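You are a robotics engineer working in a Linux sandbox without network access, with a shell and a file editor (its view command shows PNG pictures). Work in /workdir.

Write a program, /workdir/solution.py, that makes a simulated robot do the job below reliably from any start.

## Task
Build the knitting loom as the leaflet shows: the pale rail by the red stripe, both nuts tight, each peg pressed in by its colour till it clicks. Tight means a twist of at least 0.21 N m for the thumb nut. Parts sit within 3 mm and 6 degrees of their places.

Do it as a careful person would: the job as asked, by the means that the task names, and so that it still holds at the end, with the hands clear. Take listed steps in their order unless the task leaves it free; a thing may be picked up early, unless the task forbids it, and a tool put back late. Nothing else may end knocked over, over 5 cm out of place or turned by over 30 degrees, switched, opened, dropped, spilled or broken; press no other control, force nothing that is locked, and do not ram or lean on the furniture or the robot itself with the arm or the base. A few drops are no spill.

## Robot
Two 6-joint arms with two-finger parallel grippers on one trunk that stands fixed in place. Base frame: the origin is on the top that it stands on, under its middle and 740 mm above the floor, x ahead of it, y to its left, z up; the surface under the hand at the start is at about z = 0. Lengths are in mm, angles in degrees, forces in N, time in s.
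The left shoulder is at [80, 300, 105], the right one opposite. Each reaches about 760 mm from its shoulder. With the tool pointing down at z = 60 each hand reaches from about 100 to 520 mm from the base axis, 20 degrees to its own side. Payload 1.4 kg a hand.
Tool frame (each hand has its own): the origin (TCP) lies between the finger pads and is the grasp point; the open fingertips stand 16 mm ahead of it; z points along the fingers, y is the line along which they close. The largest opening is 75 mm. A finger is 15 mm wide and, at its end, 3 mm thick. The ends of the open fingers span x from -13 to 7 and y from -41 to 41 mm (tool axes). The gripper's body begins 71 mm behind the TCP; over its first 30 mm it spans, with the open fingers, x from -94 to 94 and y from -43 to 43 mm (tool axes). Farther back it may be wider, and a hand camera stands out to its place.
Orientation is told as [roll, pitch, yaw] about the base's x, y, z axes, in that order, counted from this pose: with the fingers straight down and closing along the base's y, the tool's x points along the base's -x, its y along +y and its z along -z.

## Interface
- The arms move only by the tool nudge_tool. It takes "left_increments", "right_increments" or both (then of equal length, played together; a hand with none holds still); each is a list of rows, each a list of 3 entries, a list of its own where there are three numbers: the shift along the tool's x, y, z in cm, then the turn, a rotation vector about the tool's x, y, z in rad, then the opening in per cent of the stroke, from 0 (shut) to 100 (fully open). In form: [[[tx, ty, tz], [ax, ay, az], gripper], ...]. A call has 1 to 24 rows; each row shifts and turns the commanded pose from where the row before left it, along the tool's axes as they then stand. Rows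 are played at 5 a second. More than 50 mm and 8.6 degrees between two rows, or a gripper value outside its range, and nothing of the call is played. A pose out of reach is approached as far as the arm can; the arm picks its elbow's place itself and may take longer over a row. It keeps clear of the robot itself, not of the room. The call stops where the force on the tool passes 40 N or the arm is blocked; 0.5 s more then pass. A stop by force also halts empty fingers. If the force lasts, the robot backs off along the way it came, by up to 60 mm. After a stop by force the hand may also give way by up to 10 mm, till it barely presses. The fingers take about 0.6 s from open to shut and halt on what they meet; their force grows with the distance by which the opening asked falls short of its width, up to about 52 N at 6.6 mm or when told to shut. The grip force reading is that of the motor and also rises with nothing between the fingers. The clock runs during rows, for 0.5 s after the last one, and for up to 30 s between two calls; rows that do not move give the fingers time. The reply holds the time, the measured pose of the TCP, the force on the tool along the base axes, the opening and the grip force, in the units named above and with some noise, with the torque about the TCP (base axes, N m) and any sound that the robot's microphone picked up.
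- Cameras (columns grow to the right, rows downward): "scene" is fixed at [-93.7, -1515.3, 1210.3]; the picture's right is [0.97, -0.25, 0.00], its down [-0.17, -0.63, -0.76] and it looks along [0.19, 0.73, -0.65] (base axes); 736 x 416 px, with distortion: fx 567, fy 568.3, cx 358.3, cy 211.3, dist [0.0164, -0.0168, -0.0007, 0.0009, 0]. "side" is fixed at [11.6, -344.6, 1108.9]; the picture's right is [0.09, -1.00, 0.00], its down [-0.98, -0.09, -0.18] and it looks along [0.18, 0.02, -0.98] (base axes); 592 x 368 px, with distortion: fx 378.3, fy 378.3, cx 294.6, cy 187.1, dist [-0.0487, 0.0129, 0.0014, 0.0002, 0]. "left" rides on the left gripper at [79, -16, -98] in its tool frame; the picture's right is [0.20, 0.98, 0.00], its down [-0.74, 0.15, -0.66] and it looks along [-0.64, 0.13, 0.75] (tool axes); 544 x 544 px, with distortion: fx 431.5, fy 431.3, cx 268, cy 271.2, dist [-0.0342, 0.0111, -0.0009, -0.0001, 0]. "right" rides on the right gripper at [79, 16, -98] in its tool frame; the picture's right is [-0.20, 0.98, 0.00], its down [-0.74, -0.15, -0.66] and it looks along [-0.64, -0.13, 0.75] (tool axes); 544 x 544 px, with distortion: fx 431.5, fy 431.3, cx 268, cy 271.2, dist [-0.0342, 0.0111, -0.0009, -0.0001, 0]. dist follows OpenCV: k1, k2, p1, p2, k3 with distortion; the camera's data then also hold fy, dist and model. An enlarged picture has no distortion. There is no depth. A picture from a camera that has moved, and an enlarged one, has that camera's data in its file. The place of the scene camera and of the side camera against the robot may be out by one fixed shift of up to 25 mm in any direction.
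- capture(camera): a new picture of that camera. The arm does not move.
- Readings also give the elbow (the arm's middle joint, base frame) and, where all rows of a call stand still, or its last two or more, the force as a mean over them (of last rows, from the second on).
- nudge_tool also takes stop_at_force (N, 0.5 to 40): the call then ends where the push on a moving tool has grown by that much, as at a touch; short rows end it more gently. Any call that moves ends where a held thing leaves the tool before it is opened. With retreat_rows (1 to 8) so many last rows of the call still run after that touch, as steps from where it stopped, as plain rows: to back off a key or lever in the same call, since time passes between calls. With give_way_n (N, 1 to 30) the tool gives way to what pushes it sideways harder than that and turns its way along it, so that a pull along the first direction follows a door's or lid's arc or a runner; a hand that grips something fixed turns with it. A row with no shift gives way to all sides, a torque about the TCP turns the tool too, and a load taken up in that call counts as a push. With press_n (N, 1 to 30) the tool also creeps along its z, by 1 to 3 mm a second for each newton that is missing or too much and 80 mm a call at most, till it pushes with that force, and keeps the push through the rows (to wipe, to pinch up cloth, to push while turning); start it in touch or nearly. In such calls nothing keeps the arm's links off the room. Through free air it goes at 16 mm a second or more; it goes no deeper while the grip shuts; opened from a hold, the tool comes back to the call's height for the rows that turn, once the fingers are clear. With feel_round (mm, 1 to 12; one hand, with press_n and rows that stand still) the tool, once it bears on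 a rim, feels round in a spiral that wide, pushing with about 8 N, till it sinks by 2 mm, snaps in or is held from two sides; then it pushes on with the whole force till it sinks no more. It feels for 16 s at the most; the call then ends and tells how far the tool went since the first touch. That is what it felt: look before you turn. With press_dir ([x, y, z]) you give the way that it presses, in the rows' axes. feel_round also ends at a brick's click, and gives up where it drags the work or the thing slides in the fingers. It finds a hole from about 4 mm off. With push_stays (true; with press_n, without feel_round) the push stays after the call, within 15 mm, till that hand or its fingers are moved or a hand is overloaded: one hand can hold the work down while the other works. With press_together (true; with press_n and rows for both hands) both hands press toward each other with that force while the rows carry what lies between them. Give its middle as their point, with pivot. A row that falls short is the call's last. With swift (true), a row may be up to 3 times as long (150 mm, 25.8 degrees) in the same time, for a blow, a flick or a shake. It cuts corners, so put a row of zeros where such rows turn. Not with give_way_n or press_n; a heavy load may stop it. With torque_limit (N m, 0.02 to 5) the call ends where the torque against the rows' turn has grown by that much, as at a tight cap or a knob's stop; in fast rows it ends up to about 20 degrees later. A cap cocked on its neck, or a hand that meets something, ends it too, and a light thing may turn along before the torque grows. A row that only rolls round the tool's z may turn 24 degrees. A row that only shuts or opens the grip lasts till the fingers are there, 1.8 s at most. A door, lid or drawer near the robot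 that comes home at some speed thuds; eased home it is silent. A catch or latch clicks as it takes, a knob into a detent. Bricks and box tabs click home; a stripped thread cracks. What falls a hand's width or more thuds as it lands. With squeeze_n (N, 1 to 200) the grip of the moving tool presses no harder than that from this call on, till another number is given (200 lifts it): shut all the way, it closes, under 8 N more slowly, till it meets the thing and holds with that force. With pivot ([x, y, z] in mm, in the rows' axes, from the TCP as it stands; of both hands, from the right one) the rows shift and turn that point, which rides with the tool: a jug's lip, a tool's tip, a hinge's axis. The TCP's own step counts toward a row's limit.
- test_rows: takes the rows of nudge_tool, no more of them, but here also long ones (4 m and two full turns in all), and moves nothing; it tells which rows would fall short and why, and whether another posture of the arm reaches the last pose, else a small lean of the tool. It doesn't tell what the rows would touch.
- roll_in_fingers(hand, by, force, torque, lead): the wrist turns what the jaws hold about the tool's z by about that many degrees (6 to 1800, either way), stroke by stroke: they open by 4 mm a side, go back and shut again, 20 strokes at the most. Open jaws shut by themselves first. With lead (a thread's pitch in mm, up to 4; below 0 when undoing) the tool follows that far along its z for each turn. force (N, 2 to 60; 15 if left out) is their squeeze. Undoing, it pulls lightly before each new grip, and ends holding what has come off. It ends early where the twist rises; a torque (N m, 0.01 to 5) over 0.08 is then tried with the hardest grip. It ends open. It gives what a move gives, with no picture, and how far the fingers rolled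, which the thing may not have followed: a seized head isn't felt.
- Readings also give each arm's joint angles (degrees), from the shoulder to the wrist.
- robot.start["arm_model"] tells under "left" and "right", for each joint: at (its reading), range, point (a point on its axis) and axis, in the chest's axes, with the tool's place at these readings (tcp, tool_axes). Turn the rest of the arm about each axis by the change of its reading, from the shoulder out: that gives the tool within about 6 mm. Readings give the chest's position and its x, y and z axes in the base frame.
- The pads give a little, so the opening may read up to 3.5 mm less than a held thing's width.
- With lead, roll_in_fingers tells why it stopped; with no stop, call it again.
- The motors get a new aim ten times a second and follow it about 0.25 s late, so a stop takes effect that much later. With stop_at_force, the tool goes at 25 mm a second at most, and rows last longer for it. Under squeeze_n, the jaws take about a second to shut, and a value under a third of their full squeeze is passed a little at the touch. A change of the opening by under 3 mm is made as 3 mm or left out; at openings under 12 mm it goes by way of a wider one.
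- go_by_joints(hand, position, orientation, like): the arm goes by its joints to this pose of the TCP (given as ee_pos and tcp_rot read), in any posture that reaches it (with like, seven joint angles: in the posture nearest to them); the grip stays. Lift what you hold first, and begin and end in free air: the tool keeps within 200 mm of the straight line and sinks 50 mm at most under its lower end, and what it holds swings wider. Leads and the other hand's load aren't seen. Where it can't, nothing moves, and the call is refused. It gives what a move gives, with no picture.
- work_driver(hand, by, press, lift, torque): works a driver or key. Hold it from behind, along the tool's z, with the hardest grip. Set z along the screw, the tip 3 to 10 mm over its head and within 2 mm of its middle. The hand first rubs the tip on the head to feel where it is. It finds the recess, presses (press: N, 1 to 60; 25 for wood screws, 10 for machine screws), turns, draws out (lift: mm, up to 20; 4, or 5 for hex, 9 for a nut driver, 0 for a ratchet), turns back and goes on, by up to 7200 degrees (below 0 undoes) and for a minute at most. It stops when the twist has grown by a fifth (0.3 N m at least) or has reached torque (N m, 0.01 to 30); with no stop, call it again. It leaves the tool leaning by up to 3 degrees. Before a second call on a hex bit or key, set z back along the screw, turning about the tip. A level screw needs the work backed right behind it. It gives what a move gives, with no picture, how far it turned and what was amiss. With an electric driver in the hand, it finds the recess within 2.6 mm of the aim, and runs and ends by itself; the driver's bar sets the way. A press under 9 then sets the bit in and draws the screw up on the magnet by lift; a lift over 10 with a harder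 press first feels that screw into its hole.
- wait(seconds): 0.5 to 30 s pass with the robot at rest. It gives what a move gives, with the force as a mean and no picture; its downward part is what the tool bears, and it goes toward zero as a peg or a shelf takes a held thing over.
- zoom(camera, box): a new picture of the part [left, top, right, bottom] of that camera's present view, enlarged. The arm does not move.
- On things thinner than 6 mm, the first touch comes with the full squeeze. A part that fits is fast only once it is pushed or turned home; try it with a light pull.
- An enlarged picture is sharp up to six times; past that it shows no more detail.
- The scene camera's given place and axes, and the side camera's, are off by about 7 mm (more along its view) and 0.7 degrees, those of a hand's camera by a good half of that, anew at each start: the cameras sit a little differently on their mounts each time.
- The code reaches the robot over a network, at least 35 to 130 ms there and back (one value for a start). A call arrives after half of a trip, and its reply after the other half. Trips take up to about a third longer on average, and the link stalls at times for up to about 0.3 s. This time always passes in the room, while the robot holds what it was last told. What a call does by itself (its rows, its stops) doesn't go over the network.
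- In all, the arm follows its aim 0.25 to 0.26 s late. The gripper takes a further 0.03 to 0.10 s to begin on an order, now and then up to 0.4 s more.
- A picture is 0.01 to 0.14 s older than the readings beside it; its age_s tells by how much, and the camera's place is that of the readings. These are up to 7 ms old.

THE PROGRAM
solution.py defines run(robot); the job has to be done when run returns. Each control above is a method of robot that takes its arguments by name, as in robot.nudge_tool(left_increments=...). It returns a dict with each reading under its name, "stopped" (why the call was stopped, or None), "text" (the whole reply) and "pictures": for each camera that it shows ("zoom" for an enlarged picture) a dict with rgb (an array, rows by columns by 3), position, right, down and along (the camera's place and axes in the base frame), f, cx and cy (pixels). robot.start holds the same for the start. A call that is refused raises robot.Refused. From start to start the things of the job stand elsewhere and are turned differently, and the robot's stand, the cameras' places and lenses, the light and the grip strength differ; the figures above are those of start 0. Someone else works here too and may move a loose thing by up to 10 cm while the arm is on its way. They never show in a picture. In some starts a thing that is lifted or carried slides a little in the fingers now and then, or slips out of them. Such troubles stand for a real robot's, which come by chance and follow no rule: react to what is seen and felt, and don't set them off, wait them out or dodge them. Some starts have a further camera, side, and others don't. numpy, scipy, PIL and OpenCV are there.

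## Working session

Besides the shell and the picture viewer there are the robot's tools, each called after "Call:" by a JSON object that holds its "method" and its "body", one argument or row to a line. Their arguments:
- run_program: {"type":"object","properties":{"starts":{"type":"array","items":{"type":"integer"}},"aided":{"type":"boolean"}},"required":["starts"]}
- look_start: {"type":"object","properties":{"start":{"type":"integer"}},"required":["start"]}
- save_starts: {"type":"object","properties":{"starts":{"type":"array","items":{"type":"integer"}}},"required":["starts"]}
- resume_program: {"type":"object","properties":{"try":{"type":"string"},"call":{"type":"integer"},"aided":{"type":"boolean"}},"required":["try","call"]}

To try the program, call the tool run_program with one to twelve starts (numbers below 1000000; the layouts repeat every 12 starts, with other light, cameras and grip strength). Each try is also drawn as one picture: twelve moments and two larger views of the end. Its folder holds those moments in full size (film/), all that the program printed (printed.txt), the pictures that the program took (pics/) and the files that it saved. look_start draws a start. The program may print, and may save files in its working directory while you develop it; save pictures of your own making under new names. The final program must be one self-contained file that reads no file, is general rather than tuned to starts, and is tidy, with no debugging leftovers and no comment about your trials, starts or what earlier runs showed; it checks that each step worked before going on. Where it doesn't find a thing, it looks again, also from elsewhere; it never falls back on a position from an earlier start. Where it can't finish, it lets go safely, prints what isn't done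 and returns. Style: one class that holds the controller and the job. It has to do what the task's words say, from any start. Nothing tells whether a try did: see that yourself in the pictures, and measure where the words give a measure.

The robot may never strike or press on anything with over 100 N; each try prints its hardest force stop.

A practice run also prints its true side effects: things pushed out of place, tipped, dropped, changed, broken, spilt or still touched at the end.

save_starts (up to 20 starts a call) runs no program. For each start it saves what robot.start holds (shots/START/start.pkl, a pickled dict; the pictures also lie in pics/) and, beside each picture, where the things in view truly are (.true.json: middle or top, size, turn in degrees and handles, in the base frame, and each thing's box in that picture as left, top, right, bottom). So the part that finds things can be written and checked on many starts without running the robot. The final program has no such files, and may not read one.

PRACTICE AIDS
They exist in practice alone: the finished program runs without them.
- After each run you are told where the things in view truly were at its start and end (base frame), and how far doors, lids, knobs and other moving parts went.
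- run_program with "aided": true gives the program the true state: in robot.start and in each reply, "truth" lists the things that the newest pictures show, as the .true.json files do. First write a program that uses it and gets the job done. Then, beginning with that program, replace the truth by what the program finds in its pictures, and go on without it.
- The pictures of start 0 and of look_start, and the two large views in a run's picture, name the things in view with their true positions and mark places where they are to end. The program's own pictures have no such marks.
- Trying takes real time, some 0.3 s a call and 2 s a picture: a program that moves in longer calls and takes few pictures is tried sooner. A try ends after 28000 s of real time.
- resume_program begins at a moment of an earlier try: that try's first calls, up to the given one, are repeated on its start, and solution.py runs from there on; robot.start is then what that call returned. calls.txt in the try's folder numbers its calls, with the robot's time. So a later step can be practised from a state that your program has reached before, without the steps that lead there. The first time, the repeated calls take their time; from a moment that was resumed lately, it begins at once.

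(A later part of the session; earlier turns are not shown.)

```bash
cd /workdir && cat src/d_mov.py src/e_plan.py
```

```text
    def picture(self, close=None):
        """A new picture of the hand's camera; with close, enlarged round that point."""
        if close is None:
            return developed(self.robot.capture(camera="right")["pictures"]["right"], self.grey)
        self.lens.camera = self.camera.pose
        middle = np.clip(project(self.lens, close), 110, np.array(self.lens.size) - 110).astype(int)
        reply = self.robot.zoom(camera="right", box=np.r_[middle - 110, middle + 110].tolist())
        return developed(reply["pictures"]["zoom"], self.grey)

    def look(self, kinds=(), close=None):
        view = self.picture(close)
        self.study(view, kinds)
        self.record(view)  # DEV
        return view

    def survey(self):
        """Looks all round; learns the arm's errors, where the kit lies and where other things stand."""
        views = []
        for joints in VIEWS:
            self.travel(self.hand_at(joints))
            views.append(self.picture())
            views[-1].reply = self.reply
        self.track(views[-1], self.hand)
        for kinds, view in product((["stand"], ["holder", *RAILS, "bar", "nut"], PEGS), views):
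            self.read(view.reply)
            view.fits = []  # DEV
            self.study(view, kinds)
        cells = []
        for view in views:
            self.read(view.reply)
            self.record(view)  # DEV
            cells.append(bare_table_in(view, [self.fixtures, *self.besides()]))
        shown, bare = np.any(cells, axis=0)
        self.clutter = clutter_gaps(shown & ~bare, self.things)
        note('survey', {k: len(self.all_of(k)) for k in COUNT})  # DEV

    def search(self, kind, found, near):
        """Looks for things of a kind, first round this place and then everywhere, until found() holds.

        After a search in vain, the next one looks from other places.
        """
        def off_centre(joints):
            camera = self.hand_at(joints) @ self.camera.local
            return norm(near - camera[:3, 3]) / 600 - unit(near - camera[:3, 3]) @ unit(camera[:3, :3] @ (0, -0.2, 1)) * 3

        fanned = VIEWS * (1 - 0.12 * (self.searches % 4), 1, 1, 1, 1, 1)
        for joints in sorted(fanned, key=off_centre):
            self.travel(self.hand_at(joints))
            self.look([kind])
            if found():
                return True
        self.searches += 1
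        return False

    # ------------------------------------------------------------ moving

    def hand_at(self, joints):
        """Where the hand truly is when the joints read like this."""
        true = joints + (self.flaws * self.causes(joints)).sum(0)
        return self.foot.pose @ posture(self.arm, true).tool @ self.hand.local

    def joints_for(self, hand, near=None, margin=4):
        """The joint readings that truly put the hand at this pose, or None if it is out of reach."""
        joints = true = joints_at(self.arm, inverse(self.foot.pose) @ hand @ inverse(self.hand.local), near)
        if true is None:
            return None
        for _ in range(2):
            joints = true - (self.flaws * self.causes(joints)).sum(0)
        low, high = self.arm.limits
        return joints if (joints > low + margin).all() and (joints < high - margin).all() else None

    def reach(self, hand, near=None):
        joints = self.joints_for(hand, near, 0)
        if joints is None:
            raise RuntimeError("a pose is out of reach")
        return joints

    def command_for(self, joints):
        return posture(self.arm, np.clip(joints + self.lead, *self.arm.limits)).tool

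    def rows_for(self, path):
        commands = [self.sent, *map(self.command_for, path)]
        steps = [inverse(before) @ after for before, after in zip(commands, commands[1:])]
        return [[(step[:3, 3] / 10).tolist(), turn_vector(step[:3, :3]).tolist(), 100 * self.opening / STROKE]
                for step in steps]

    def play(self, path, **options):
        """Sends the arm through these joint angles, five a second."""
        for first in range(0, len(path), 24):
            part = path[first:first + 24]
            self.read(self.robot.nudge_tool(right_increments=self.rows_for(part), **options))
            self.aim, self.sent = part[-1], self.command_for(part[-1])
            self.heard += self.reply["text"]
            if self.reply["stopped"] or "out of reach" in self.reply["text"]:
                self.aim, self.sent = self.joints, tool_of(self.reply)
                raise RuntimeError(self.reply["stopped"] or "the arm fell short of a pose")

    def passable(self, hands):
        """Asks the robot whether its own body lets the arm go through these poses, and a little nearer to its foot."""
        inward = 8 * unit((self.arm.points[0] - hands[-1][:3, 3]) * (1, 1, 0))
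        goals = [self.joints_for(hand, margin=0) for hand in hands + [shifted(hand, inward) for hand in hands[::-1]]]
        if any(goal is None for goal in goals):
            return False
        way_round = np.linspace(np.r_[np.clip(self.aim[0], -70, 70), AFIELD], np.r_[np.clip(goals[0][0], -70, 70), AFIELD], 4)
        rows = self.rows_for([*way_round, self.raised(goals[0], 130), *goals])
        return "robot's body" not in self.robot.test_rows(right_increments=rows)["text"]

    def between(self, start, end, pace=1.0):
        """Even steps from one posture to another, short enough for a row each."""
        tools = [posture(self.arm, joints).tool for joints in np.linspace(start, end, 5)]
        twists = np.array([twist_between(*pair) for pair in zip(tools, tools[1:])])
        rows = 4 * max(norm(twists[:, :3], axis=1).max() / 40, norm(twists[:, 3:], axis=1).max() / 0.135) / pace
        return list(np.linspace(start, end, 1 + int(np.ceil(rows)))[1:])

    def raised(self, joints, height):
        """The posture with the hand lifted to this height. It may tip outward, but not near the arm's foot."""
        def carried_point(state):
            return state.points[3] if joints[2] > 105 else state.tool[:3, 3]

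        lifted, state = joints.copy(), posture(self.arm, joints)
        goal = carried_point(state) + EZ * max(height - state.tool[2, 3], 0)
        for _ in range(6):
            rates = np.radians(np.cross(state.axes[1:3], carried_point(state) - state.points[1:3]).T)
            lifted[1:3] += np.clip(np.linalg.lstsq(rates, goal - carried_point(state), rcond=0.1)[0], -15, 15)
            state = posture(self.arm, lifted)
        if joints[2] > 105:
            lifted[3] = min(joints[1:4].sum() - lifted[1:3].sum(), max(joints[3], 84))
        return lifted

    def room(self, hand, opening, others, carried=None):
        """The gaps that the hand at this pose, with the points that it carries, keeps from these things and clutter."""
        points = hand_skin(round(opening)) if carried is None else np.vstack([hand_skin(round(opening)), carried])
        points = place(hand, points)
        cells = np.clip((points - TABLE[0, 0])[:, :2] / CELL, 0, np.array(self.clutter.shape) - 1).astype(int)
        return np.array([clearance(points, others, min(30, 8 + points[:, 2].min())),
                         np.maximum(self.clutter[tuple(cells.T)], points[:, 2] - CLUTTER_TOP).min()])

    def carried(self):
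        return place(self.held.local, thing_skin(self.held.kind)) if self.held else None

    def travel(self, hand):
        """Takes the hand to a pose in free air by the lowest way that has room."""
        goal, carried, opening = self.reach(hand), self.carried(), max(self.opening, self.width)

        def room(joints):
            return self.room(self.hand_at(joints), opening, self.obstacles(), carried)

        needed, ways = np.minimum(18, np.minimum(room(self.aim), room(goal)) - 2), []
        for height in range(40, 221, 20):
            start, end = self.raised(self.aim, height), self.raised(goal, height)
            least = np.min([needed, *map(room, self.between(start, end, 0.5))], axis=0)
            ways.append(((needed - least) @ (1, 0.1) + height / 100, start, end))
            if (least >= needed).all():
                break
        _, start, end = min(ways, key=lambda way: way[0])
        path = [self.aim, *self.between(self.aim, start, 0.7), *self.between(start, end), *self.between(end, goal, 0.7)]
        self.lead = np.zeros(6)
        self.play([*path[1:-1], (path[-2:][0] + 3 * goal) / 4, goal, goal])
        self.sent = self.command_for((goal + self.joints) / 2)

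    def line(self, hand, speed=60):
        """Moves the hand straight to a pose, at this many mm a second."""
        start, path = self.hand_at(self.aim), [self.aim]
        twist = twist_between(start, hand)
        rows = 1 + int(max(5 * norm(twist[:3]) / speed, norm(twist[3:]) / 0.12))
        for row in range(rows):
            path.append(self.reach(twisted(start, twist * (row + 1) / rows), path[-1]))
        self.lead = np.clip(self.lead + 3 * (path[-1] - path[0]) * DRAG, -DRAG, DRAG)
        self.play(path[1:])

    def settle(self, hand, point=(0, 0, 0), tolerance=0.7):
        """Shakes the friction out of the joints until this point of the tool is where the pose puts it."""
        self.lead = np.zeros(6)
        for trust in (1, 0.6, 0.5, 0.4, 0.4, 0.4):
            goal = self.reach(hand, self.aim)
            self.play(self.between(self.aim, goal, 0.5)[:-1] + [goal + STICTION * swing for swing in WIGGLE])
            self.sent = self.command_for(goal + trust * (self.joints - goal))
            if norm((place(self.hand.pose, point) - place(hand, point)) * (1, 1, 0.6)) < tolerance:
                break

    def relax(self):
        """Takes the command back to where the arm is, so that it presses on nothing."""
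        self.lead = np.zeros(6)
        self.play(self.between(self.aim, self.joints, 0.5))

    def set_fingers(self, opening, squeeze=200):
        self.opening = opening
        self.play([self.aim] * 2, squeeze_n=squeeze)

    def creep(self, hand):
        """A short straight move, after which the command makes up for what the moving joints missed."""
        before = self.aim
        self.line(hand, 20)
        moving = np.clip(abs(self.aim - before) / 0.5, 0, 1)
        self.sent = self.command_for(self.aim + 0.7 * moving * (self.joints - self.aim))
    # ------------------------------------------------------------ choosing how

    def strain(self, hands, roll=0):
        """How awkward the worst of these poses is: by the wrist's roll and by a stretched elbow."""
        worst, joints = 0, None
        for hand in hands:
            joints = self.joints_for(hand, joints)
            if joints is None or joints[2] < 33:
                return np.inf
            worst = max(worst, ((joints[5] - roll) / 100) ** 2 + max(50 - joints[2], 0) / 6)
        return worst

    def risk(self, item, grip, others):
        """How risky a grip is among these things; it also settles how far the fingers open for it."""
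        strain = self.strain([hand_on(item, grip, back) for back in (0, HOVER)])
        if strain == np.inf:
            return strain
        choices = []
        for play in (7, 5, 3.5, 2.5):
            rooms = [self.room(hand_on(item, grip, back), grip.width + 2 * play, others) for back in (0, 8, 20)]
            choices.append((min(play, np.min(rooms, axis=0)[0]), play))
            if choices[-1][0] > play - 1:
                break
        gap, play = max(choices, key=lambda choice: choice[0] + choice[1] / 5)
        grip.opening = grip.width + 2 * play
        gap = min(gap, self.room(hand_on(item, grip, HOVER), STROKE, others)[0] - 4)
        if gap < -1:
            return np.inf
        return grip.cost + strain + 0.5 * max(5.5 - gap, 0) ** 2 + max(20 - rooms[0][1], 0) / 5

    def best_grip(self, items, others, direct=False):
        """The least risky way to take one of these parts from among the other things."""
        options = [(DETOUR * (not grip.direct) + min(item.missed, 3) + lies(item)
                    + 3 * sum(alike(grip, failed) for failed in item.tried), item, grip)
                   for item in items for grip in grips_for(item) if grip.direct or not direct]
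        best = Record(risk=np.inf, item=None, grip=None)
        for extra, item, grip in sorted(options, key=lambda option: option[0] + option[2].cost):
            if extra + grip.cost < best.risk - 0.1:
                risk = extra + self.risk(item, grip, [other for other in others if other is not item])
                if risk < best.risk and self.passable([hand_on(item, grip, back) for back in (HOVER, -3)]):
                    best = Record(risk=risk, item=item, grip=grip)
        return best

    def best_pick(self, kind):
        """What to take next and how: a part of this kind, unless another has to be laid aside first.

        That is one which the growing loom would hem in, or one which hems in the part that is needed.
        """
        stand, others = self.all_of("stand")[0], self.obstacles()
        small = [item for item in self.loose("bar", "nut", *PEGS) if not item.seat and len(item.tried) < 3]
        for item in small:
            if clearance(middle_of(item)[None], [stand], 90) < 90:
                later = self.best_grip([item], [*others, *finished_loom(stand)])
                now = self.best_grip([item], others) if later.risk > HARD else later
                if now.risk < later.risk - DETOUR:
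                    return now
        wanted = self.best_grip(self.loose(kind), others)
        for item in small if wanted.risk > HARD else []:
            if item.kind != kind and any(distance(item, part) < 90 for part in self.loose(kind)):
                aside = self.best_grip([item], others)
                if aside.risk + self.best_grip(self.loose(kind), self.obstacles(item)).risk < wanted.risk:
                    return aside
        return wanted

    def best_seating(self, step, parent):
        """Which way round the held part goes to its place."""
        def risk(goal):
            hands = [self.hand_over(goal, height) for height in (0, step.entry + 25)]
            gap = self.room(hands[0], self.width + 12, self.obstacles())[0]
            return self.strain(hands, -70 * (step.kind == "nut")) + max(6 - gap, 0) / 2

        return min((goal_of(step, parent, heading) for heading in step.headings), key=risk)

    def best_resting_place(self):
        """The hand's pose that lays the held part on free table, where it can be taken again directly."""
        item, carried = self.held, self.carried()
        lowest = min(place(self.hand.pose, carried)[:, 2].min(), place(self.hand.pose, hand_skin(20))[:, 2].min() - 1)
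        centred = shifted(self.hand.pose, -np.r_[middle_of(item)[:2], lowest])
        spots = [place(level((*self.arm.points[0, :2], 0), bearing), EX * reach)
                 for bearing in range(-80, 81, 8) for reach in range(210, 391, 30)]
        others = self.obstacles() + [part for stand in self.all_of("stand") for part in finished_loom(stand)]
        best = Record(risk=np.inf, hand=None)
        for spot in sorted(spots, key=lambda spot: norm(spot - middle_of(item))):
            way = norm(spot - middle_of(item)) / 100
            if way + 1.5 > best.risk or clearance(spot[None] + 5 * EZ, others, 50) < 35:
                continue
            for heading in range(0, 360, 20):
                hand = level(spot, heading) @ centred
                hands = [hand @ pose(at=-HOVER * EZ), hand]
                risk = way + self.strain(hands)
                if risk < best.risk and clearance(place(hand, carried), others) > 18:
                    risk += np.maximum((8, 20) - self.room(hand, self.width + 14, others), 0).sum()
                    laid = thing(item.kind, resting(item.kind, hand @ item.local))
                    risk += self.best_grip([laid], others, direct=True).risk - lies(laid)
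                    if risk < best.risk and self.passable(hands):
                        best = Record(risk=risk, hand=hand)
        if best.hand is None:
            raise RuntimeError("there is no free place on the table")
        return best.hand

    def swivel_way(self, lane):
        """The hand's poses that hook the held peg's tip under a rail and lift its head till it hangs."""
        stand, head = self.all_of("stand")[0], place(self.held.local, EZ * PEG_HEAD)
        lowest = 12 - PEG_HEAD * self.held.local[2, 2]
        return [stand.pose @ lane @ pose(facing(90, lean), (0, PIN_Y + 13 + away, max(height, lowest))) @ pose(at=-head)
                for away, height, lean in SWIVEL]

    def best_lane(self):
        """Where along the rails, and on which side, the held peg is stood up."""
        def risk(lane):
            way, others = self.swivel_way(lane), self.obstacles()
            gaps = np.min([self.room(hand, self.width, others, self.carried()) for hand in way[:2]]
                          + [self.room(hand, self.width, others) for hand in way[2:-3]], axis=0)
            return (self.strain(way) + np.maximum((9, 20) - gaps, 0) @ (1, 0.1)
                    + max(2 - self.room(way[-2], self.width, others)[0], 0) + norm((way[0] - self.hand.pose)[:3, 3]) / 300)

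        for lane in sorted((level((x, 0, 0), side) for x in range(-80, 81, 20) for side in (0, 180)), key=risk):
            if self.passable(self.swivel_way(lane)):
                return lane
        raise RuntimeError("there is no room to stand a peg up")
```

```bash
cd /workdir && cat src/f_job.py; cat dev/harness.py dev/full.py
```

```text
    # ------------------------------------------------------------ handling parts

    def confirm(self, item, close):
        """Makes sure that a part still lies where it did; if it doesn't, finds it and calls for a new plan."""
        before = place(item.pose, np.outer((0, 50), EZ if item.kind not in SLABS else EX))
        self.look()
        seen = item.seen
        if close or not seen:
            self.look(close=middle_of(item))
        if not (item.seen or seen):
            item.missed, item.tried = item.missed + 1, item.tried[:-1]
            if item.parent is not self.table and item.parent.seen:
                self.tie(item, self.table, item.pose, ON_TABLE)
            self.line(shifted(self.hand.pose, 20 * EZ))
            self.find(item)
            raise RuntimeError(f"a {item.kind} part was not where it had been")
        if abs(place(item.pose, np.outer((0, 50), EZ if item.kind not in SLABS else EX)) - before).max() > 7:
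            item.tried = []
            raise RuntimeError(f"a {item.kind} part has moved")

    def find(self, item):
        if not self.search(item.kind, lambda: item.seen, middle_of(item)):
            self.forget(item)

    def check_hold(self, close=None):
        """Looks how the held part sits in the fingers."""
        for doubt in (spread(0.2, 0.2, 0.4, 0.2), spread(3, 3, 5, 2), spread(7, 5, 14, 4)):
            self.loosen(self.held, lever(self.held.pose[:3, 3] - place(self.hand.pose, EZ * GRIP_DEPTH)) @ doubt)
            self.look(close=close)
            if self.held.seen:
                return
        raise RuntimeError("the held part doesn't show in the fingers")

    def slant(self):
        """By how many degrees the held part's top is tipped forward from the line of the fingers."""
        return heading_of(-self.held.local[[2, 0], 2])

    def well_held(self):
        """Whether the held part can be built in from the way that it sits in the fingers."""
        item, spot = self.held, EZ * (PEG_HEAD if self.held.kind in PEGS else NUT_GRIP)
        off_pads = norm(place(item.local, spot) - EZ * GRIP_DEPTH)
        if item.kind in PEGS:
            return -10 < self.slant() < 98 and off_pads < 6
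        return abs(self.slant()) < 8 and (item.kind in SLABS or off_pads < 3.5)

    def grasp(self, choice):
        item, grip = choice.item, choice.grip
        if item is None:
            raise RuntimeError("the fingers can't get at a part")
        note('pick', item.kind, middle_of(item), choice.risk, grip)  # DEV
        item.tried.append(grip)
        self.opening = STROKE
        self.travel(hand_on(item, grip, HOVER))
        self.confirm(item, close=True)
        self.set_fingers(grip.opening)
        above = 28 if item.kind in RAILS else 22
        self.line(hand_on(item, grip, above))
        self.settle(hand_on(item, grip, above), tolerance=1.2)
        self.confirm(item, close=False)
        self.creep(hand_on(item, grip, above - 6))
        free = self.push
        self.creep(hand_on(item, grip, 4))
        if self.push < free + 8:
            self.line(hand_on(item, grip), 20)
        note('at grip', twist_between(hand_on(item, grip), self.hand.pose) * DEG, self.reply['right_force'])  # DEV
        if self.push > free + 8 and (self.hand.pose - hand_on(item, grip))[2, 3] > 3:
            raise RuntimeError(f"the fingers met something beside a {item.kind} part")
        self.set_fingers(0)
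        if abs(self.width - grip.width + 0.8) > 3:
            raise RuntimeError(f"the fingers missed a {item.kind} part")
        self.held, self.mishaps, item.tried = item, 0, []
        spot = place(item.pose, grip.spot)
        self.tie(item, self.hand, level(spot, grip.skew) @ shifted(item.pose, -spot), spread(1.5, 0.7, 2, 3))

    def pick(self, choice):
        self.grasp(choice)
        self.line(self.hand_at(self.aim) @ pose(at=-30 * EZ))
        self.check_hold()
        note('held', self.width, place(choice.item.local, choice.grip.spot), choice.item.local[:3, 2])  # DEV

    def let_go(self, parent, frame, doubt, seat=None):
        """Opens the fingers; the part that they held now rests on parent."""
        item = self.held
        self.set_fingers(min(self.width + 12, STROKE))
        self.held = None
        self.tie(item, parent, frame, doubt, seat)

    def withdraw(self):
        self.line(self.hand_at(self.aim) @ pose(at=-32 * EZ))
        self.look()

    def put_down(self):
        hand, item = self.best_resting_place(), self.held
        note('put down', hand[:3, 3])  # DEV
        self.travel(hand @ pose(at=-25 * EZ))
        self.line(hand @ pose(at=-8 * EZ))
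        self.creep(hand @ pose(at=-4 * EZ))
        self.creep(hand)
        self.let_go(self.table, resting(item.kind, item.pose), spread(3, 0.1, 0.05, 6))
        self.withdraw()

    def stand_peg_up(self):
        """Swivels the held peg between the fingertips from lying to hanging, against the edge of a rail."""
        lane, peg = self.best_lane(), self.held
        self.travel(self.swivel_way(lane)[0])
        self.check_hold()
        way, head = self.swivel_way(lane), place(peg.local, EZ * PEG_HEAD)
        note('swivel', lane[:3, 3], head, peg.local[:3, 2])  # DEV
        self.line(way[1])
        self.set_fingers(0, 8)
        for hand in way[2:]:
            self.line(hand, 40)
            note(' sw', twist_between(hand, self.hand.pose) * DEG, self.width, self.reply['right_force'])  # DEV
        self.set_fingers(0)
        self.tie(peg, self.hand, pose(at=place(self.hand.pose, head) - EZ * PEG_HEAD),
                 lever(-EZ * PEG_HEAD) @ spread(1.5, 1, 5, 0))
        self.check_hold()
        note('swivelled', self.width, place(peg.local, EZ * PEG_HEAD), peg.local[:3, 2])  # DEV

    def hand_over(self, goal, height):
        """The hand's pose that holds its part this far above the goal."""
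        return shifted(goal.parent.pose @ goal.local, EZ * height) @ inverse(self.held.local)

    def height_over(self, goal):
        return (self.held.pose - goal.parent.pose @ goal.local)[2, 3]

    def thread_on(self, step, goal):
        """Lowers the held part from close above its pins or its hole, and tells whether they took."""
        self.check_hold(close=self.held.pose[:3, 3])
        self.settle(self.hand_over(goal, step.entry + 7), self.held.local[:3, 3], 0.9)
        for above in (4, 1.2):
            self.creep(self.hand_over(goal, step.entry + above))
        free = self.push
        for depth in (2.2, 4.5):
            if self.push < free + 5:
                self.line(self.hand_over(goal, step.entry - depth), 15)
                note('in', step.kind, self.off(goal), self.push - free)  # DEV
        return self.height_over(goal) < step.entry - 2 - 0.7 * (step.kind == "nut")

    def clicked(self):
        return self.heard.rfind("snap") > self.heard.rfind("pop")

    def press_home(self, goal):
        """Pushes the held peg down, with its head kept over the hole, till it clicks."""
        aside = np.zeros(3)
        for height in np.arange(self.height_over(goal) - 2, -16, -1.5):
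            astray = place(self.held.pose - goal.parent.pose @ goal.local, EZ * PEG_HEAD) * (1, 1, 0)
            aside -= np.clip(0.7 * astray, -2, 2)
            self.line(shifted(self.hand_over(goal, height), aside), 20)
            note('  press', height, self.off(goal), aside @ self.hand.pose[:3, :3], self.push)  # DEV
            if self.clicked() or self.push > PRESS_LIMIT:
                break

    def seat(self, step, parent):
        """Sets the held part on its pins, on its stud or into its hole; further tries spiral outward."""
        item, goal = self.held, self.best_seating(step, parent)
        self.travel(self.hand_over(goal, step.entry + 22))
        self.confirm(self.all_of("stand")[0], close=False)
        if not item.seen:
            self.check_hold()
        centred = goal.local
        for attempt in range(12):
            goal.local = shifted(centred, turn_about(EZ, 137.5 * attempt)[0] * 0.55 * np.sqrt(max(attempt - 1, 0)))
            note('attempt', attempt, (goal.parent.pose @ (goal.local - centred))[:3, 3] @ self.hand.pose[:3, :2])  # DEV
            self.line(self.hand_over(goal, step.entry + 8), 40)
            self.settle(self.hand_over(goal, step.entry + 8), item.local[:3, 3], 2)
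            self.check_hold()
            if not self.well_held():
                raise RuntimeError(f"the {step.name} has slid in the fingers")
            if self.thread_on(step, goal):
                break
        else:
            raise RuntimeError(f"the {step.name} doesn't go into its place")
        if step.kind == "nut":
            try:
                self.turn_nut(item, self.roll_at(item), SWEEP, 1)
            finally:
                self.leave(step, goal)
        else:
            self.push_down(step, goal)

    def leave(self, step, goal):
        seat = pose(goal.local[:3, :3], (*step.seat, step.height + max(self.height_over(goal), 0)))
        self.let_go(goal.parent, goal.parent.pose @ seat, spread(0.4, 1.2, 0.5 + (step.kind in PEGS), 0.3), step.seat)

    def push_down(self, step, goal):
        """Pushes the held part all the way into its place, lets go and checks that it is home."""
        item, self.heard = self.held, ""
        with suppress(RuntimeError):
            if step.kind in PEGS:
                self.press_home(goal)
            else:
                self.line(self.hand_over(goal, -1.5), 25)
                note('down', self.off(goal), self.push)  # DEV
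        self.relax()
        if step.kind in PEGS and not self.clicked():
            self.check_hold()
        if self.height_over(goal) > step.entry - 3:
            raise RuntimeError(f"the {step.name} has missed its place")
        self.leave(step, goal)
        self.withdraw()
        item.fast = self.clicked() if step.kind in PEGS else self.sits(item, step)
        note('left', step.kind, item.fast, item.seen, twist_between(goal.local, item.local) * DEG)  # DEV

    def sits(self, item, step):
        """Whether the last view showed the part upright in its place."""
        return bool(item.seen) and norm(item.local[:3, 3] - (*step.seat, step.height)) < 2.5 and item.local[2, 2] > 0.997

    def push_again(self, item, step):
        """Takes a new grip on a part that is in its place but not home."""
        goal = goal_of(step, item.parent, heading_of(item.local[:3, 0]))
        self.grasp(self.best_grip([item], self.obstacles(), direct=True))
        self.push_down(step, goal)
        item.fast = item.fast or self.sits(item, step)

    # ------------------------------------------------------------ nuts

    def roll_at(self, nut):
        """How far the hand is turned clockwise from facing away from the arm's foot."""
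        return wrapped(heading_of(nut.pose[:3, 3] - self.arm.points[0]) - heading_of(-self.hand_at(self.aim)[:3, 0]))

    def hand_round(self, nut, roll, sunk=0.0):
        bearing = heading_of(nut.pose[:3, 3] - self.arm.points[0])
        return pose(facing(bearing - roll), nut.pose[:3, 3] + EZ * (NUT_GRIP + GRIP_DEPTH - sunk))

    def turn_nut(self, nut, start, end, push=0):
        """Turns the hand about the stud and gives the twist that the wrist then reports."""
        path = [self.aim]
        for roll in np.linspace(start, end, 2 + int(abs(end - start) / 20))[1:]:
            path.append(self.reach(self.hand_round(nut, roll, push + PITCH * (roll + SWEEP) / 360), path[-1]))
        self.lead = np.zeros(6)
        self.play(path[1:] + path[-1:], swift=True)
        return self.reply["right_torque"][2]

    def straddle(self, nut):
        """Brings the open fingers down on both sides of a nut on its stud."""
        self.opening = NUT_OPENING
        self.travel(self.hand_round(nut, 0, -35))
        self.confirm(nut.parent, close=False)
        self.settle(self.hand_round(nut, 0, -20), tolerance=1.2)
        self.line(self.hand_round(nut, 0), 30)

    def tighten(self, nut, step):
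        """Runs the nut down in quick strokes, then turns it on by feel until it is tight."""
        if norm(self.hand.pose[:3, 3] - self.hand_round(nut, 0)[:3, 3]) > 12:
            self.straddle(nut)
        idle, twists = [], [0, 0]
        for _ in range(24):
            self.turn_nut(nut, self.roll_at(nut), -SWEEP)
            self.look(close=middle_of(nut))
            gap = nut.local[2, 3] - step.height
            note('nut', nut.seen, nut.local[:3, 3], twist_between(self.hand_round(nut, -SWEEP), self.hand.pose) * DEG)  # DEV
            quick = gap > PITCH and nut.seen and max(twists) < 0.12
            if norm(self.hand.pose[:3, 3] - self.hand_round(nut, -SWEEP)[:3, 3]) > 2 or not quick:
                self.settle(self.hand_round(nut, -SWEEP), tolerance=1.2)
            self.set_fingers(0, 20 if quick else 200)
            if self.width < 20:
                self.lose(nut)
                raise RuntimeError(f"the {step.name} has come off its stud")
            if quick:
                idle.append(self.turn_nut(nut, -SWEEP, SWEEP))
            else:
                nut.fast = self.feel_tight(nut, min(np.median(idle or [0.1]), 0.2), twists) and abs(gap) < 3
            self.set_fingers(NUT_OPENING)
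            sunk = shifted(nut.pose, -EZ * np.clip(gap, 0, PITCH * SWEEP / 180))
            self.tie(nut, nut.parent, sunk, spread(0.2, 0.5, 0.3, 0), nut.seat)
            if nut.fast:
                break
        self.withdraw()

    def feel_tight(self, nut, idle, twists):
        """One slow stroke, in steps that shrink as the twists grow. Tells whether the nut got tight."""
        roll, first = -SWEEP, len(twists)
        while roll < SWEEP:
            stride = np.clip(50 * (TIGHT - twists[-1]), 1.5, 15 if max(twists[:first]) < 0.1 else 5)
            twists.append(self.turn_nut(nut, roll, min(roll + stride, SWEEP)) - idle)
            roll += stride
            if min(twists[-2:]) > TIGHT or sum(twist > 0.85 * TIGHT for twist in twists[first:]) > 7:
                break
        note('twists', idle, np.array(twists[first:]))  # DEV
        self.turn_nut(nut, self.roll_at(nut), self.roll_at(nut) - 2.5)
        return np.mean(twists[-3:]) > 0.85 * TIGHT

    # ------------------------------------------------------------ the job

    def parent_of(self, step):
        if not self.all_of(step.on) and not self.search(step.on, lambda: self.all_of(step.on), self.hand.pose[:3, 3]):
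            raise RuntimeError(f"the {step.on} is nowhere to be seen")
        return self.all_of(step.on)[0]

    def part_in(self, step):
        """The part that sits in this step's place, if any."""
        return next((item for item in self.all_of(step.kind)
                     if item.seat == step.seat and item.parent.kind == step.on), None)

    def loose(self, *kinds):
        return [item for item in self.all_of(*kinds) if item.parent.kind in ("table", "holder")]

    def advance(self, step):
        """Does the next thing that this step needs."""
        parent, item = self.parent_of(step), self.part_in(step)
        if self.held and (self.held.kind != step.kind or self.mishaps > 2 or not self.well_held()):
            self.put_down()
        elif self.held and self.slant() > 22:
            self.stand_peg_up()
        elif self.held:
            self.seat(step, parent)
        elif item and step.kind == "nut":
            self.tighten(item, step)
        elif item:
            self.push_again(item, step)
        elif self.loose(step.kind):
            self.pick(self.best_pick(step.kind))
        elif not self.search(step.kind, lambda: self.loose(step.kind), parent.pose[:3, 3]):
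            raise RuntimeError(f"the {step.name} is nowhere to be seen")

    def lose(self, item):
        """The part has fallen, and should lie somewhere below where it was."""
        self.tie(item, self.table, resting(item.kind, item.pose), ON_TABLE)
        item.missed = 1

    def recover(self):
        """Gets the hand clear after something went wrong, and looks for what it may have lost."""
        self.play([self.aim] * 3)
        lost = self.held if self.width < 8 else None
        self.mishaps += 1
        if lost:
            self.held = None
            self.lose(lost)
        if not self.held:
            self.set_fingers(self.opening or min(self.width + 12, STROKE))
        self.play(self.between(self.aim, self.raised(self.aim, min(self.hand.pose[2, 3] + 35, 150)), 0.3))
        if lost:
            self.opening = STROKE
            self.find(lost)

    def done(self, step):
        return bool(self.part_in(step) and self.part_in(step).fast)

    def persist(self, action, achieved, tries=24):
        """Repeats an action until its aim is achieved, and recovers from whatever goes wrong on the way."""
        troubled = False
        for _ in range(tries):
            if achieved() and not troubled:
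                break
            note('=='); self.snap()  # DEV
            try:
                (self.recover if troubled else action)()
                troubled = False
            except (RuntimeError, self.robot.Refused) as trouble:
                note('TROUBLE', trouble)  # DEV
                troubled, self.trouble = True, trouble
        return achieved()

    def retire(self):
        """Lays down what the hand still holds and takes it clear of the work."""
        if self.held:
            self.put_down()
        self.travel(self.hand_at(HOME))

    def build(self):
        self.persist(self.survey, lambda: self.things, 4)
        for step in leaflet():
            note('STEP', step.name)  # DEV
            if not self.persist(lambda: self.advance(step), lambda: self.done(step)):
                break
        self.persist(self.retire, lambda: not self.held and norm(self.joints - HOME) < 10, 8)
        undone = [step.name for step in leaflet() if not self.done(step)]
        print(f"Not done: {', '.join(undone)}. The last trouble: {self.trouble}." if undone else "The loom is built.")


def run(robot):
    LoomBuilder(robot).build()


import pickle as _pk, os as _os, time as _tm, traceback as _tb
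np.set_printoptions(precision=2, suppress=True, linewidth=200)
_LOG = open('notes.txt', 'w'); _ST = Record(n=0, t=0.0, v=0, log=[], last=None)
def note(*a):
    print(f'[{_ST.n} t{_ST.t:.0f}]', *[round(float(x), 2) if isinstance(x, (float, np.floating)) else x for x in a], file=_LOG, flush=True)
def _extra(r):
    return [l for l in r['text'].split('\n') if not l.startswith(('left_', 'right_', 'chest', 't:', 'right joints allow', 'stops so far'))]
class _Robot:
    def __init__(s, r): s._r = r; s.start = r.start; s.Refused = r.Refused
    def __getattr__(s, n):
        def f(**k):
            try: r = getattr(s._r, n)(**k)
            finally: _ST.n += 1
            _ST.t = r.get('t', _ST.t); _ST.last = r
            if n not in ('capture', 'zoom', 'test_rows') and _extra(r): note('!!', n, _extra(r))
            _ST.log.append((n, k, {**r, 'pictures': {c: {a: b for a, b in p.items() if a != 'rgb'} for c, p in r.get('pictures', {}).items()}}))
            return r
        return f
def _draw(w):
    im = np.clip(w.rgb[..., ::-1] * 255, 0, 255).astype(np.uint8).copy(); T = []
    for k, f, C, nt in getattr(w, 'fits', []):
        if f.count:
            U = project(Record(camera=C, f=w.f, centre=w.centre), f.points)
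            for u, g in zip(U, f.good): cv2.circle(im, (int(u[0] * 8), int(u[1] * 8)), 6, ((255, 200, 0) if nt else (0, 255, 0)) if g else (255, 0, 255), -1, cv2.LINE_AA, 3)
            T.append((f'{k[:2]}{f.count}/{f.share:.2f}', np.array(im.shape[1::-1]) - U.mean(0)))
    im = im[::-1, ::-1].copy()
    for t, u in T:
        for c, th in (((0, 0, 0), 3), ((0, 255, 255), 1)): cv2.putText(im, t, (int(u[0]) - 30, int(u[1]) + 22), 0, .42, c, th)
    return im
def _record(self, view):
    _os.makedirs('ov', exist_ok=True); _ST.v += 1
    cv2.imwrite(f'ov_{_ST.n:04d}_{_ST.v:03d}.jpg', _draw(view)); view.fits = []
def _trace(self, view, item, sighting, nt=''):
    view.__dict__.setdefault('fits', []).append((item.kind, sighting, view.camera.copy(), nt))
def _snap(self):
    _pk.dump({k: v for k, v in self.__dict__.items() if k not in ('robot', 'shot', 'reply', 'trouble')}, open(f'state_{_ST.n:04d}.pk', 'wb'))
LoomBuilder.record, LoomBuilder.trace, LoomBuilder.snap = _record, _trace, _snap
def _off(self, goal):
    G = goal.parent.pose @ goal.local; A = unit(self.hand.pose[:2, :2].T); d = (self.held.pose - G)[:3, 3]
    return np.r_[A @ d[:2], d[2], 57.3 * A @ (self.held.pose - G)[:2, 2]]
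LoomBuilder.off = _off
def truth(*words):
    return [(t['name'][:8], t['centre'], t['yaw'], t['tilt']) for t in (_ST.last.get('truth') or []) if any(w in t['name'] for w in words)]
def run(robot):
    t0 = _tm.process_time()
    try: main(_Robot(robot))
    except Exception: note(_tb.format_exc()); print(_tb.format_exc()[-700:])
    finally: note('cpu', _tm.process_time() - t0); _pk.dump(_ST.log, open('log.pkl', 'wb'))
def resumed(robot, run, n):
    L = LoomBuilder.__new__(LoomBuilder); L.__dict__ = _pk.load(open(f'/workdir/runs/{run}/state_{n:04d}.pk', 'rb')); L.robot = robot; _ST.n = n
    for t in L.things: t.shape = SHAPES[t.kind]; t.__dict__.setdefault('tried', [])
    if not hasattr(L, 'lens'):
        p = _pk.load(open(f"/workdir/shots/{run.split('start')[1]}/start.pkl", 'rb'))['pictures']['right']; L.lens = Record(f=p['f'], centre=(p['cx'], p['cy']), size=(544, 544))
    L.__dict__.setdefault('mishaps', 0); L.__dict__.setdefault('searches', 0); L.trouble = None
    L.read(robot.wait(seconds=0.5)); return L
DEG = np.array([1, 1, 1, 57.3, 57.3, 57.3])
def main(robot):
    LoomBuilder(robot).build()
```

```bash
cd /workdir && cat dev/t21.py | head -60; timeout 500 python3 dev/t21.py 025_start140 2>&1 | tail -30
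```

```text
# dry run of the job code against a fake robot (no vision)
exec(open('/workdir/dev/off.py').read())
import builtins
class Fake:
    class Refused(Exception): pass
    def __init__(s,L): s.L=L;s.cmd=L.sent.copy();s.n=0;s.w=75;s.turn=0;s.snapped=set()
    def test_rows(s,**k): return {'text':'ok'}
    def nudge_tool(s,right_increments,**k):
        L=s.L;s.n+=1;text=''
        assert 1<=len(right_increments)<=24
        for t,a,g in right_increments:
            f=3 if k.get('swift') else 1
            assert norm(t)<=5*f and norm(a)<=0.15*f+1e-3,(t,a)
            assert 0<=g<=100
            s.cmd=s.cmd@pose(turn(a),10*np.array(t))
        tip=place(L.hand.pose,EZ*GRIP_DEPTH);near=L.held or min([t for t in L.things if t.kind not in('stand','holder')],key=lambda t:norm(middle_of(t)-tip)-20*(t.kind in PEGS))
        if g>0: s.w=g*.75
        elif not L.held: s.w=(near.tried[-1].width if near.tried else 29.5)-.8
        tq=0.08
        if near.kind=='nut' and near.seat and g==0 and near.local[2,3]<70.1: tq=0.5
        if L.held and L.held.kind in PEGS and 40<L.held.pose[2,3]<45 and L.held.pose[2,2]>.99 and id(L.held) not in s.snapped and any('press_home'==f.name for f in _tb.extract_stack()): text='snap';s.snapped.add(id(L.held))
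        q=joints_at(L.arm,s.cmd,L.aim)
        return {'right_ee_pos':s.cmd[:3,3],'right_tcp_rot':Rotation.from_matrix(s.cmd[:3,:3]@DOWN).as_euler('xyz',degrees=True),'right_joint angles':np.insert(q,2,0),'right_width':s.w,'right_force':[0,0,0],'right_torque':[0,0,tq],'text':text,'stopped':None}
def look(self,kinds=(),close=None):
    for t in self.things: t.seen=True
LoomBuilder.look=look;LoomBuilder.survey=lambda s:None;LoomBuilder.snap=lambda s:None
def note(*a):
    if a[0] in('TROUBLE','put down') or (a[0]=='pick' and a[3]>6): print('  ',*a[:4])
for s in sys.argv[1:]:
    L=state(s,48);del L.passable;L.robot=Fake(L);L.trouble=None;L.mishaps=0;t0=time.time();L.build();print(s,L.robot.n,round(time.time()-t0))
   put down [146.74 -84.36  17.46]
   put down [277.22  21.34  19.2 ]
   put down [179.95  67.46  22.16]
   put down [ 414.38 -464.22   17.05]
   put down [ 173.2  -674.08   17.05]
   put down [ 397.26 -420.28   17.45]
   put down [ 403.05 -484.5    18.14]
   put down [ 130.99 -497.38   17.61]
The loom is built.
025_start140 705 46
```

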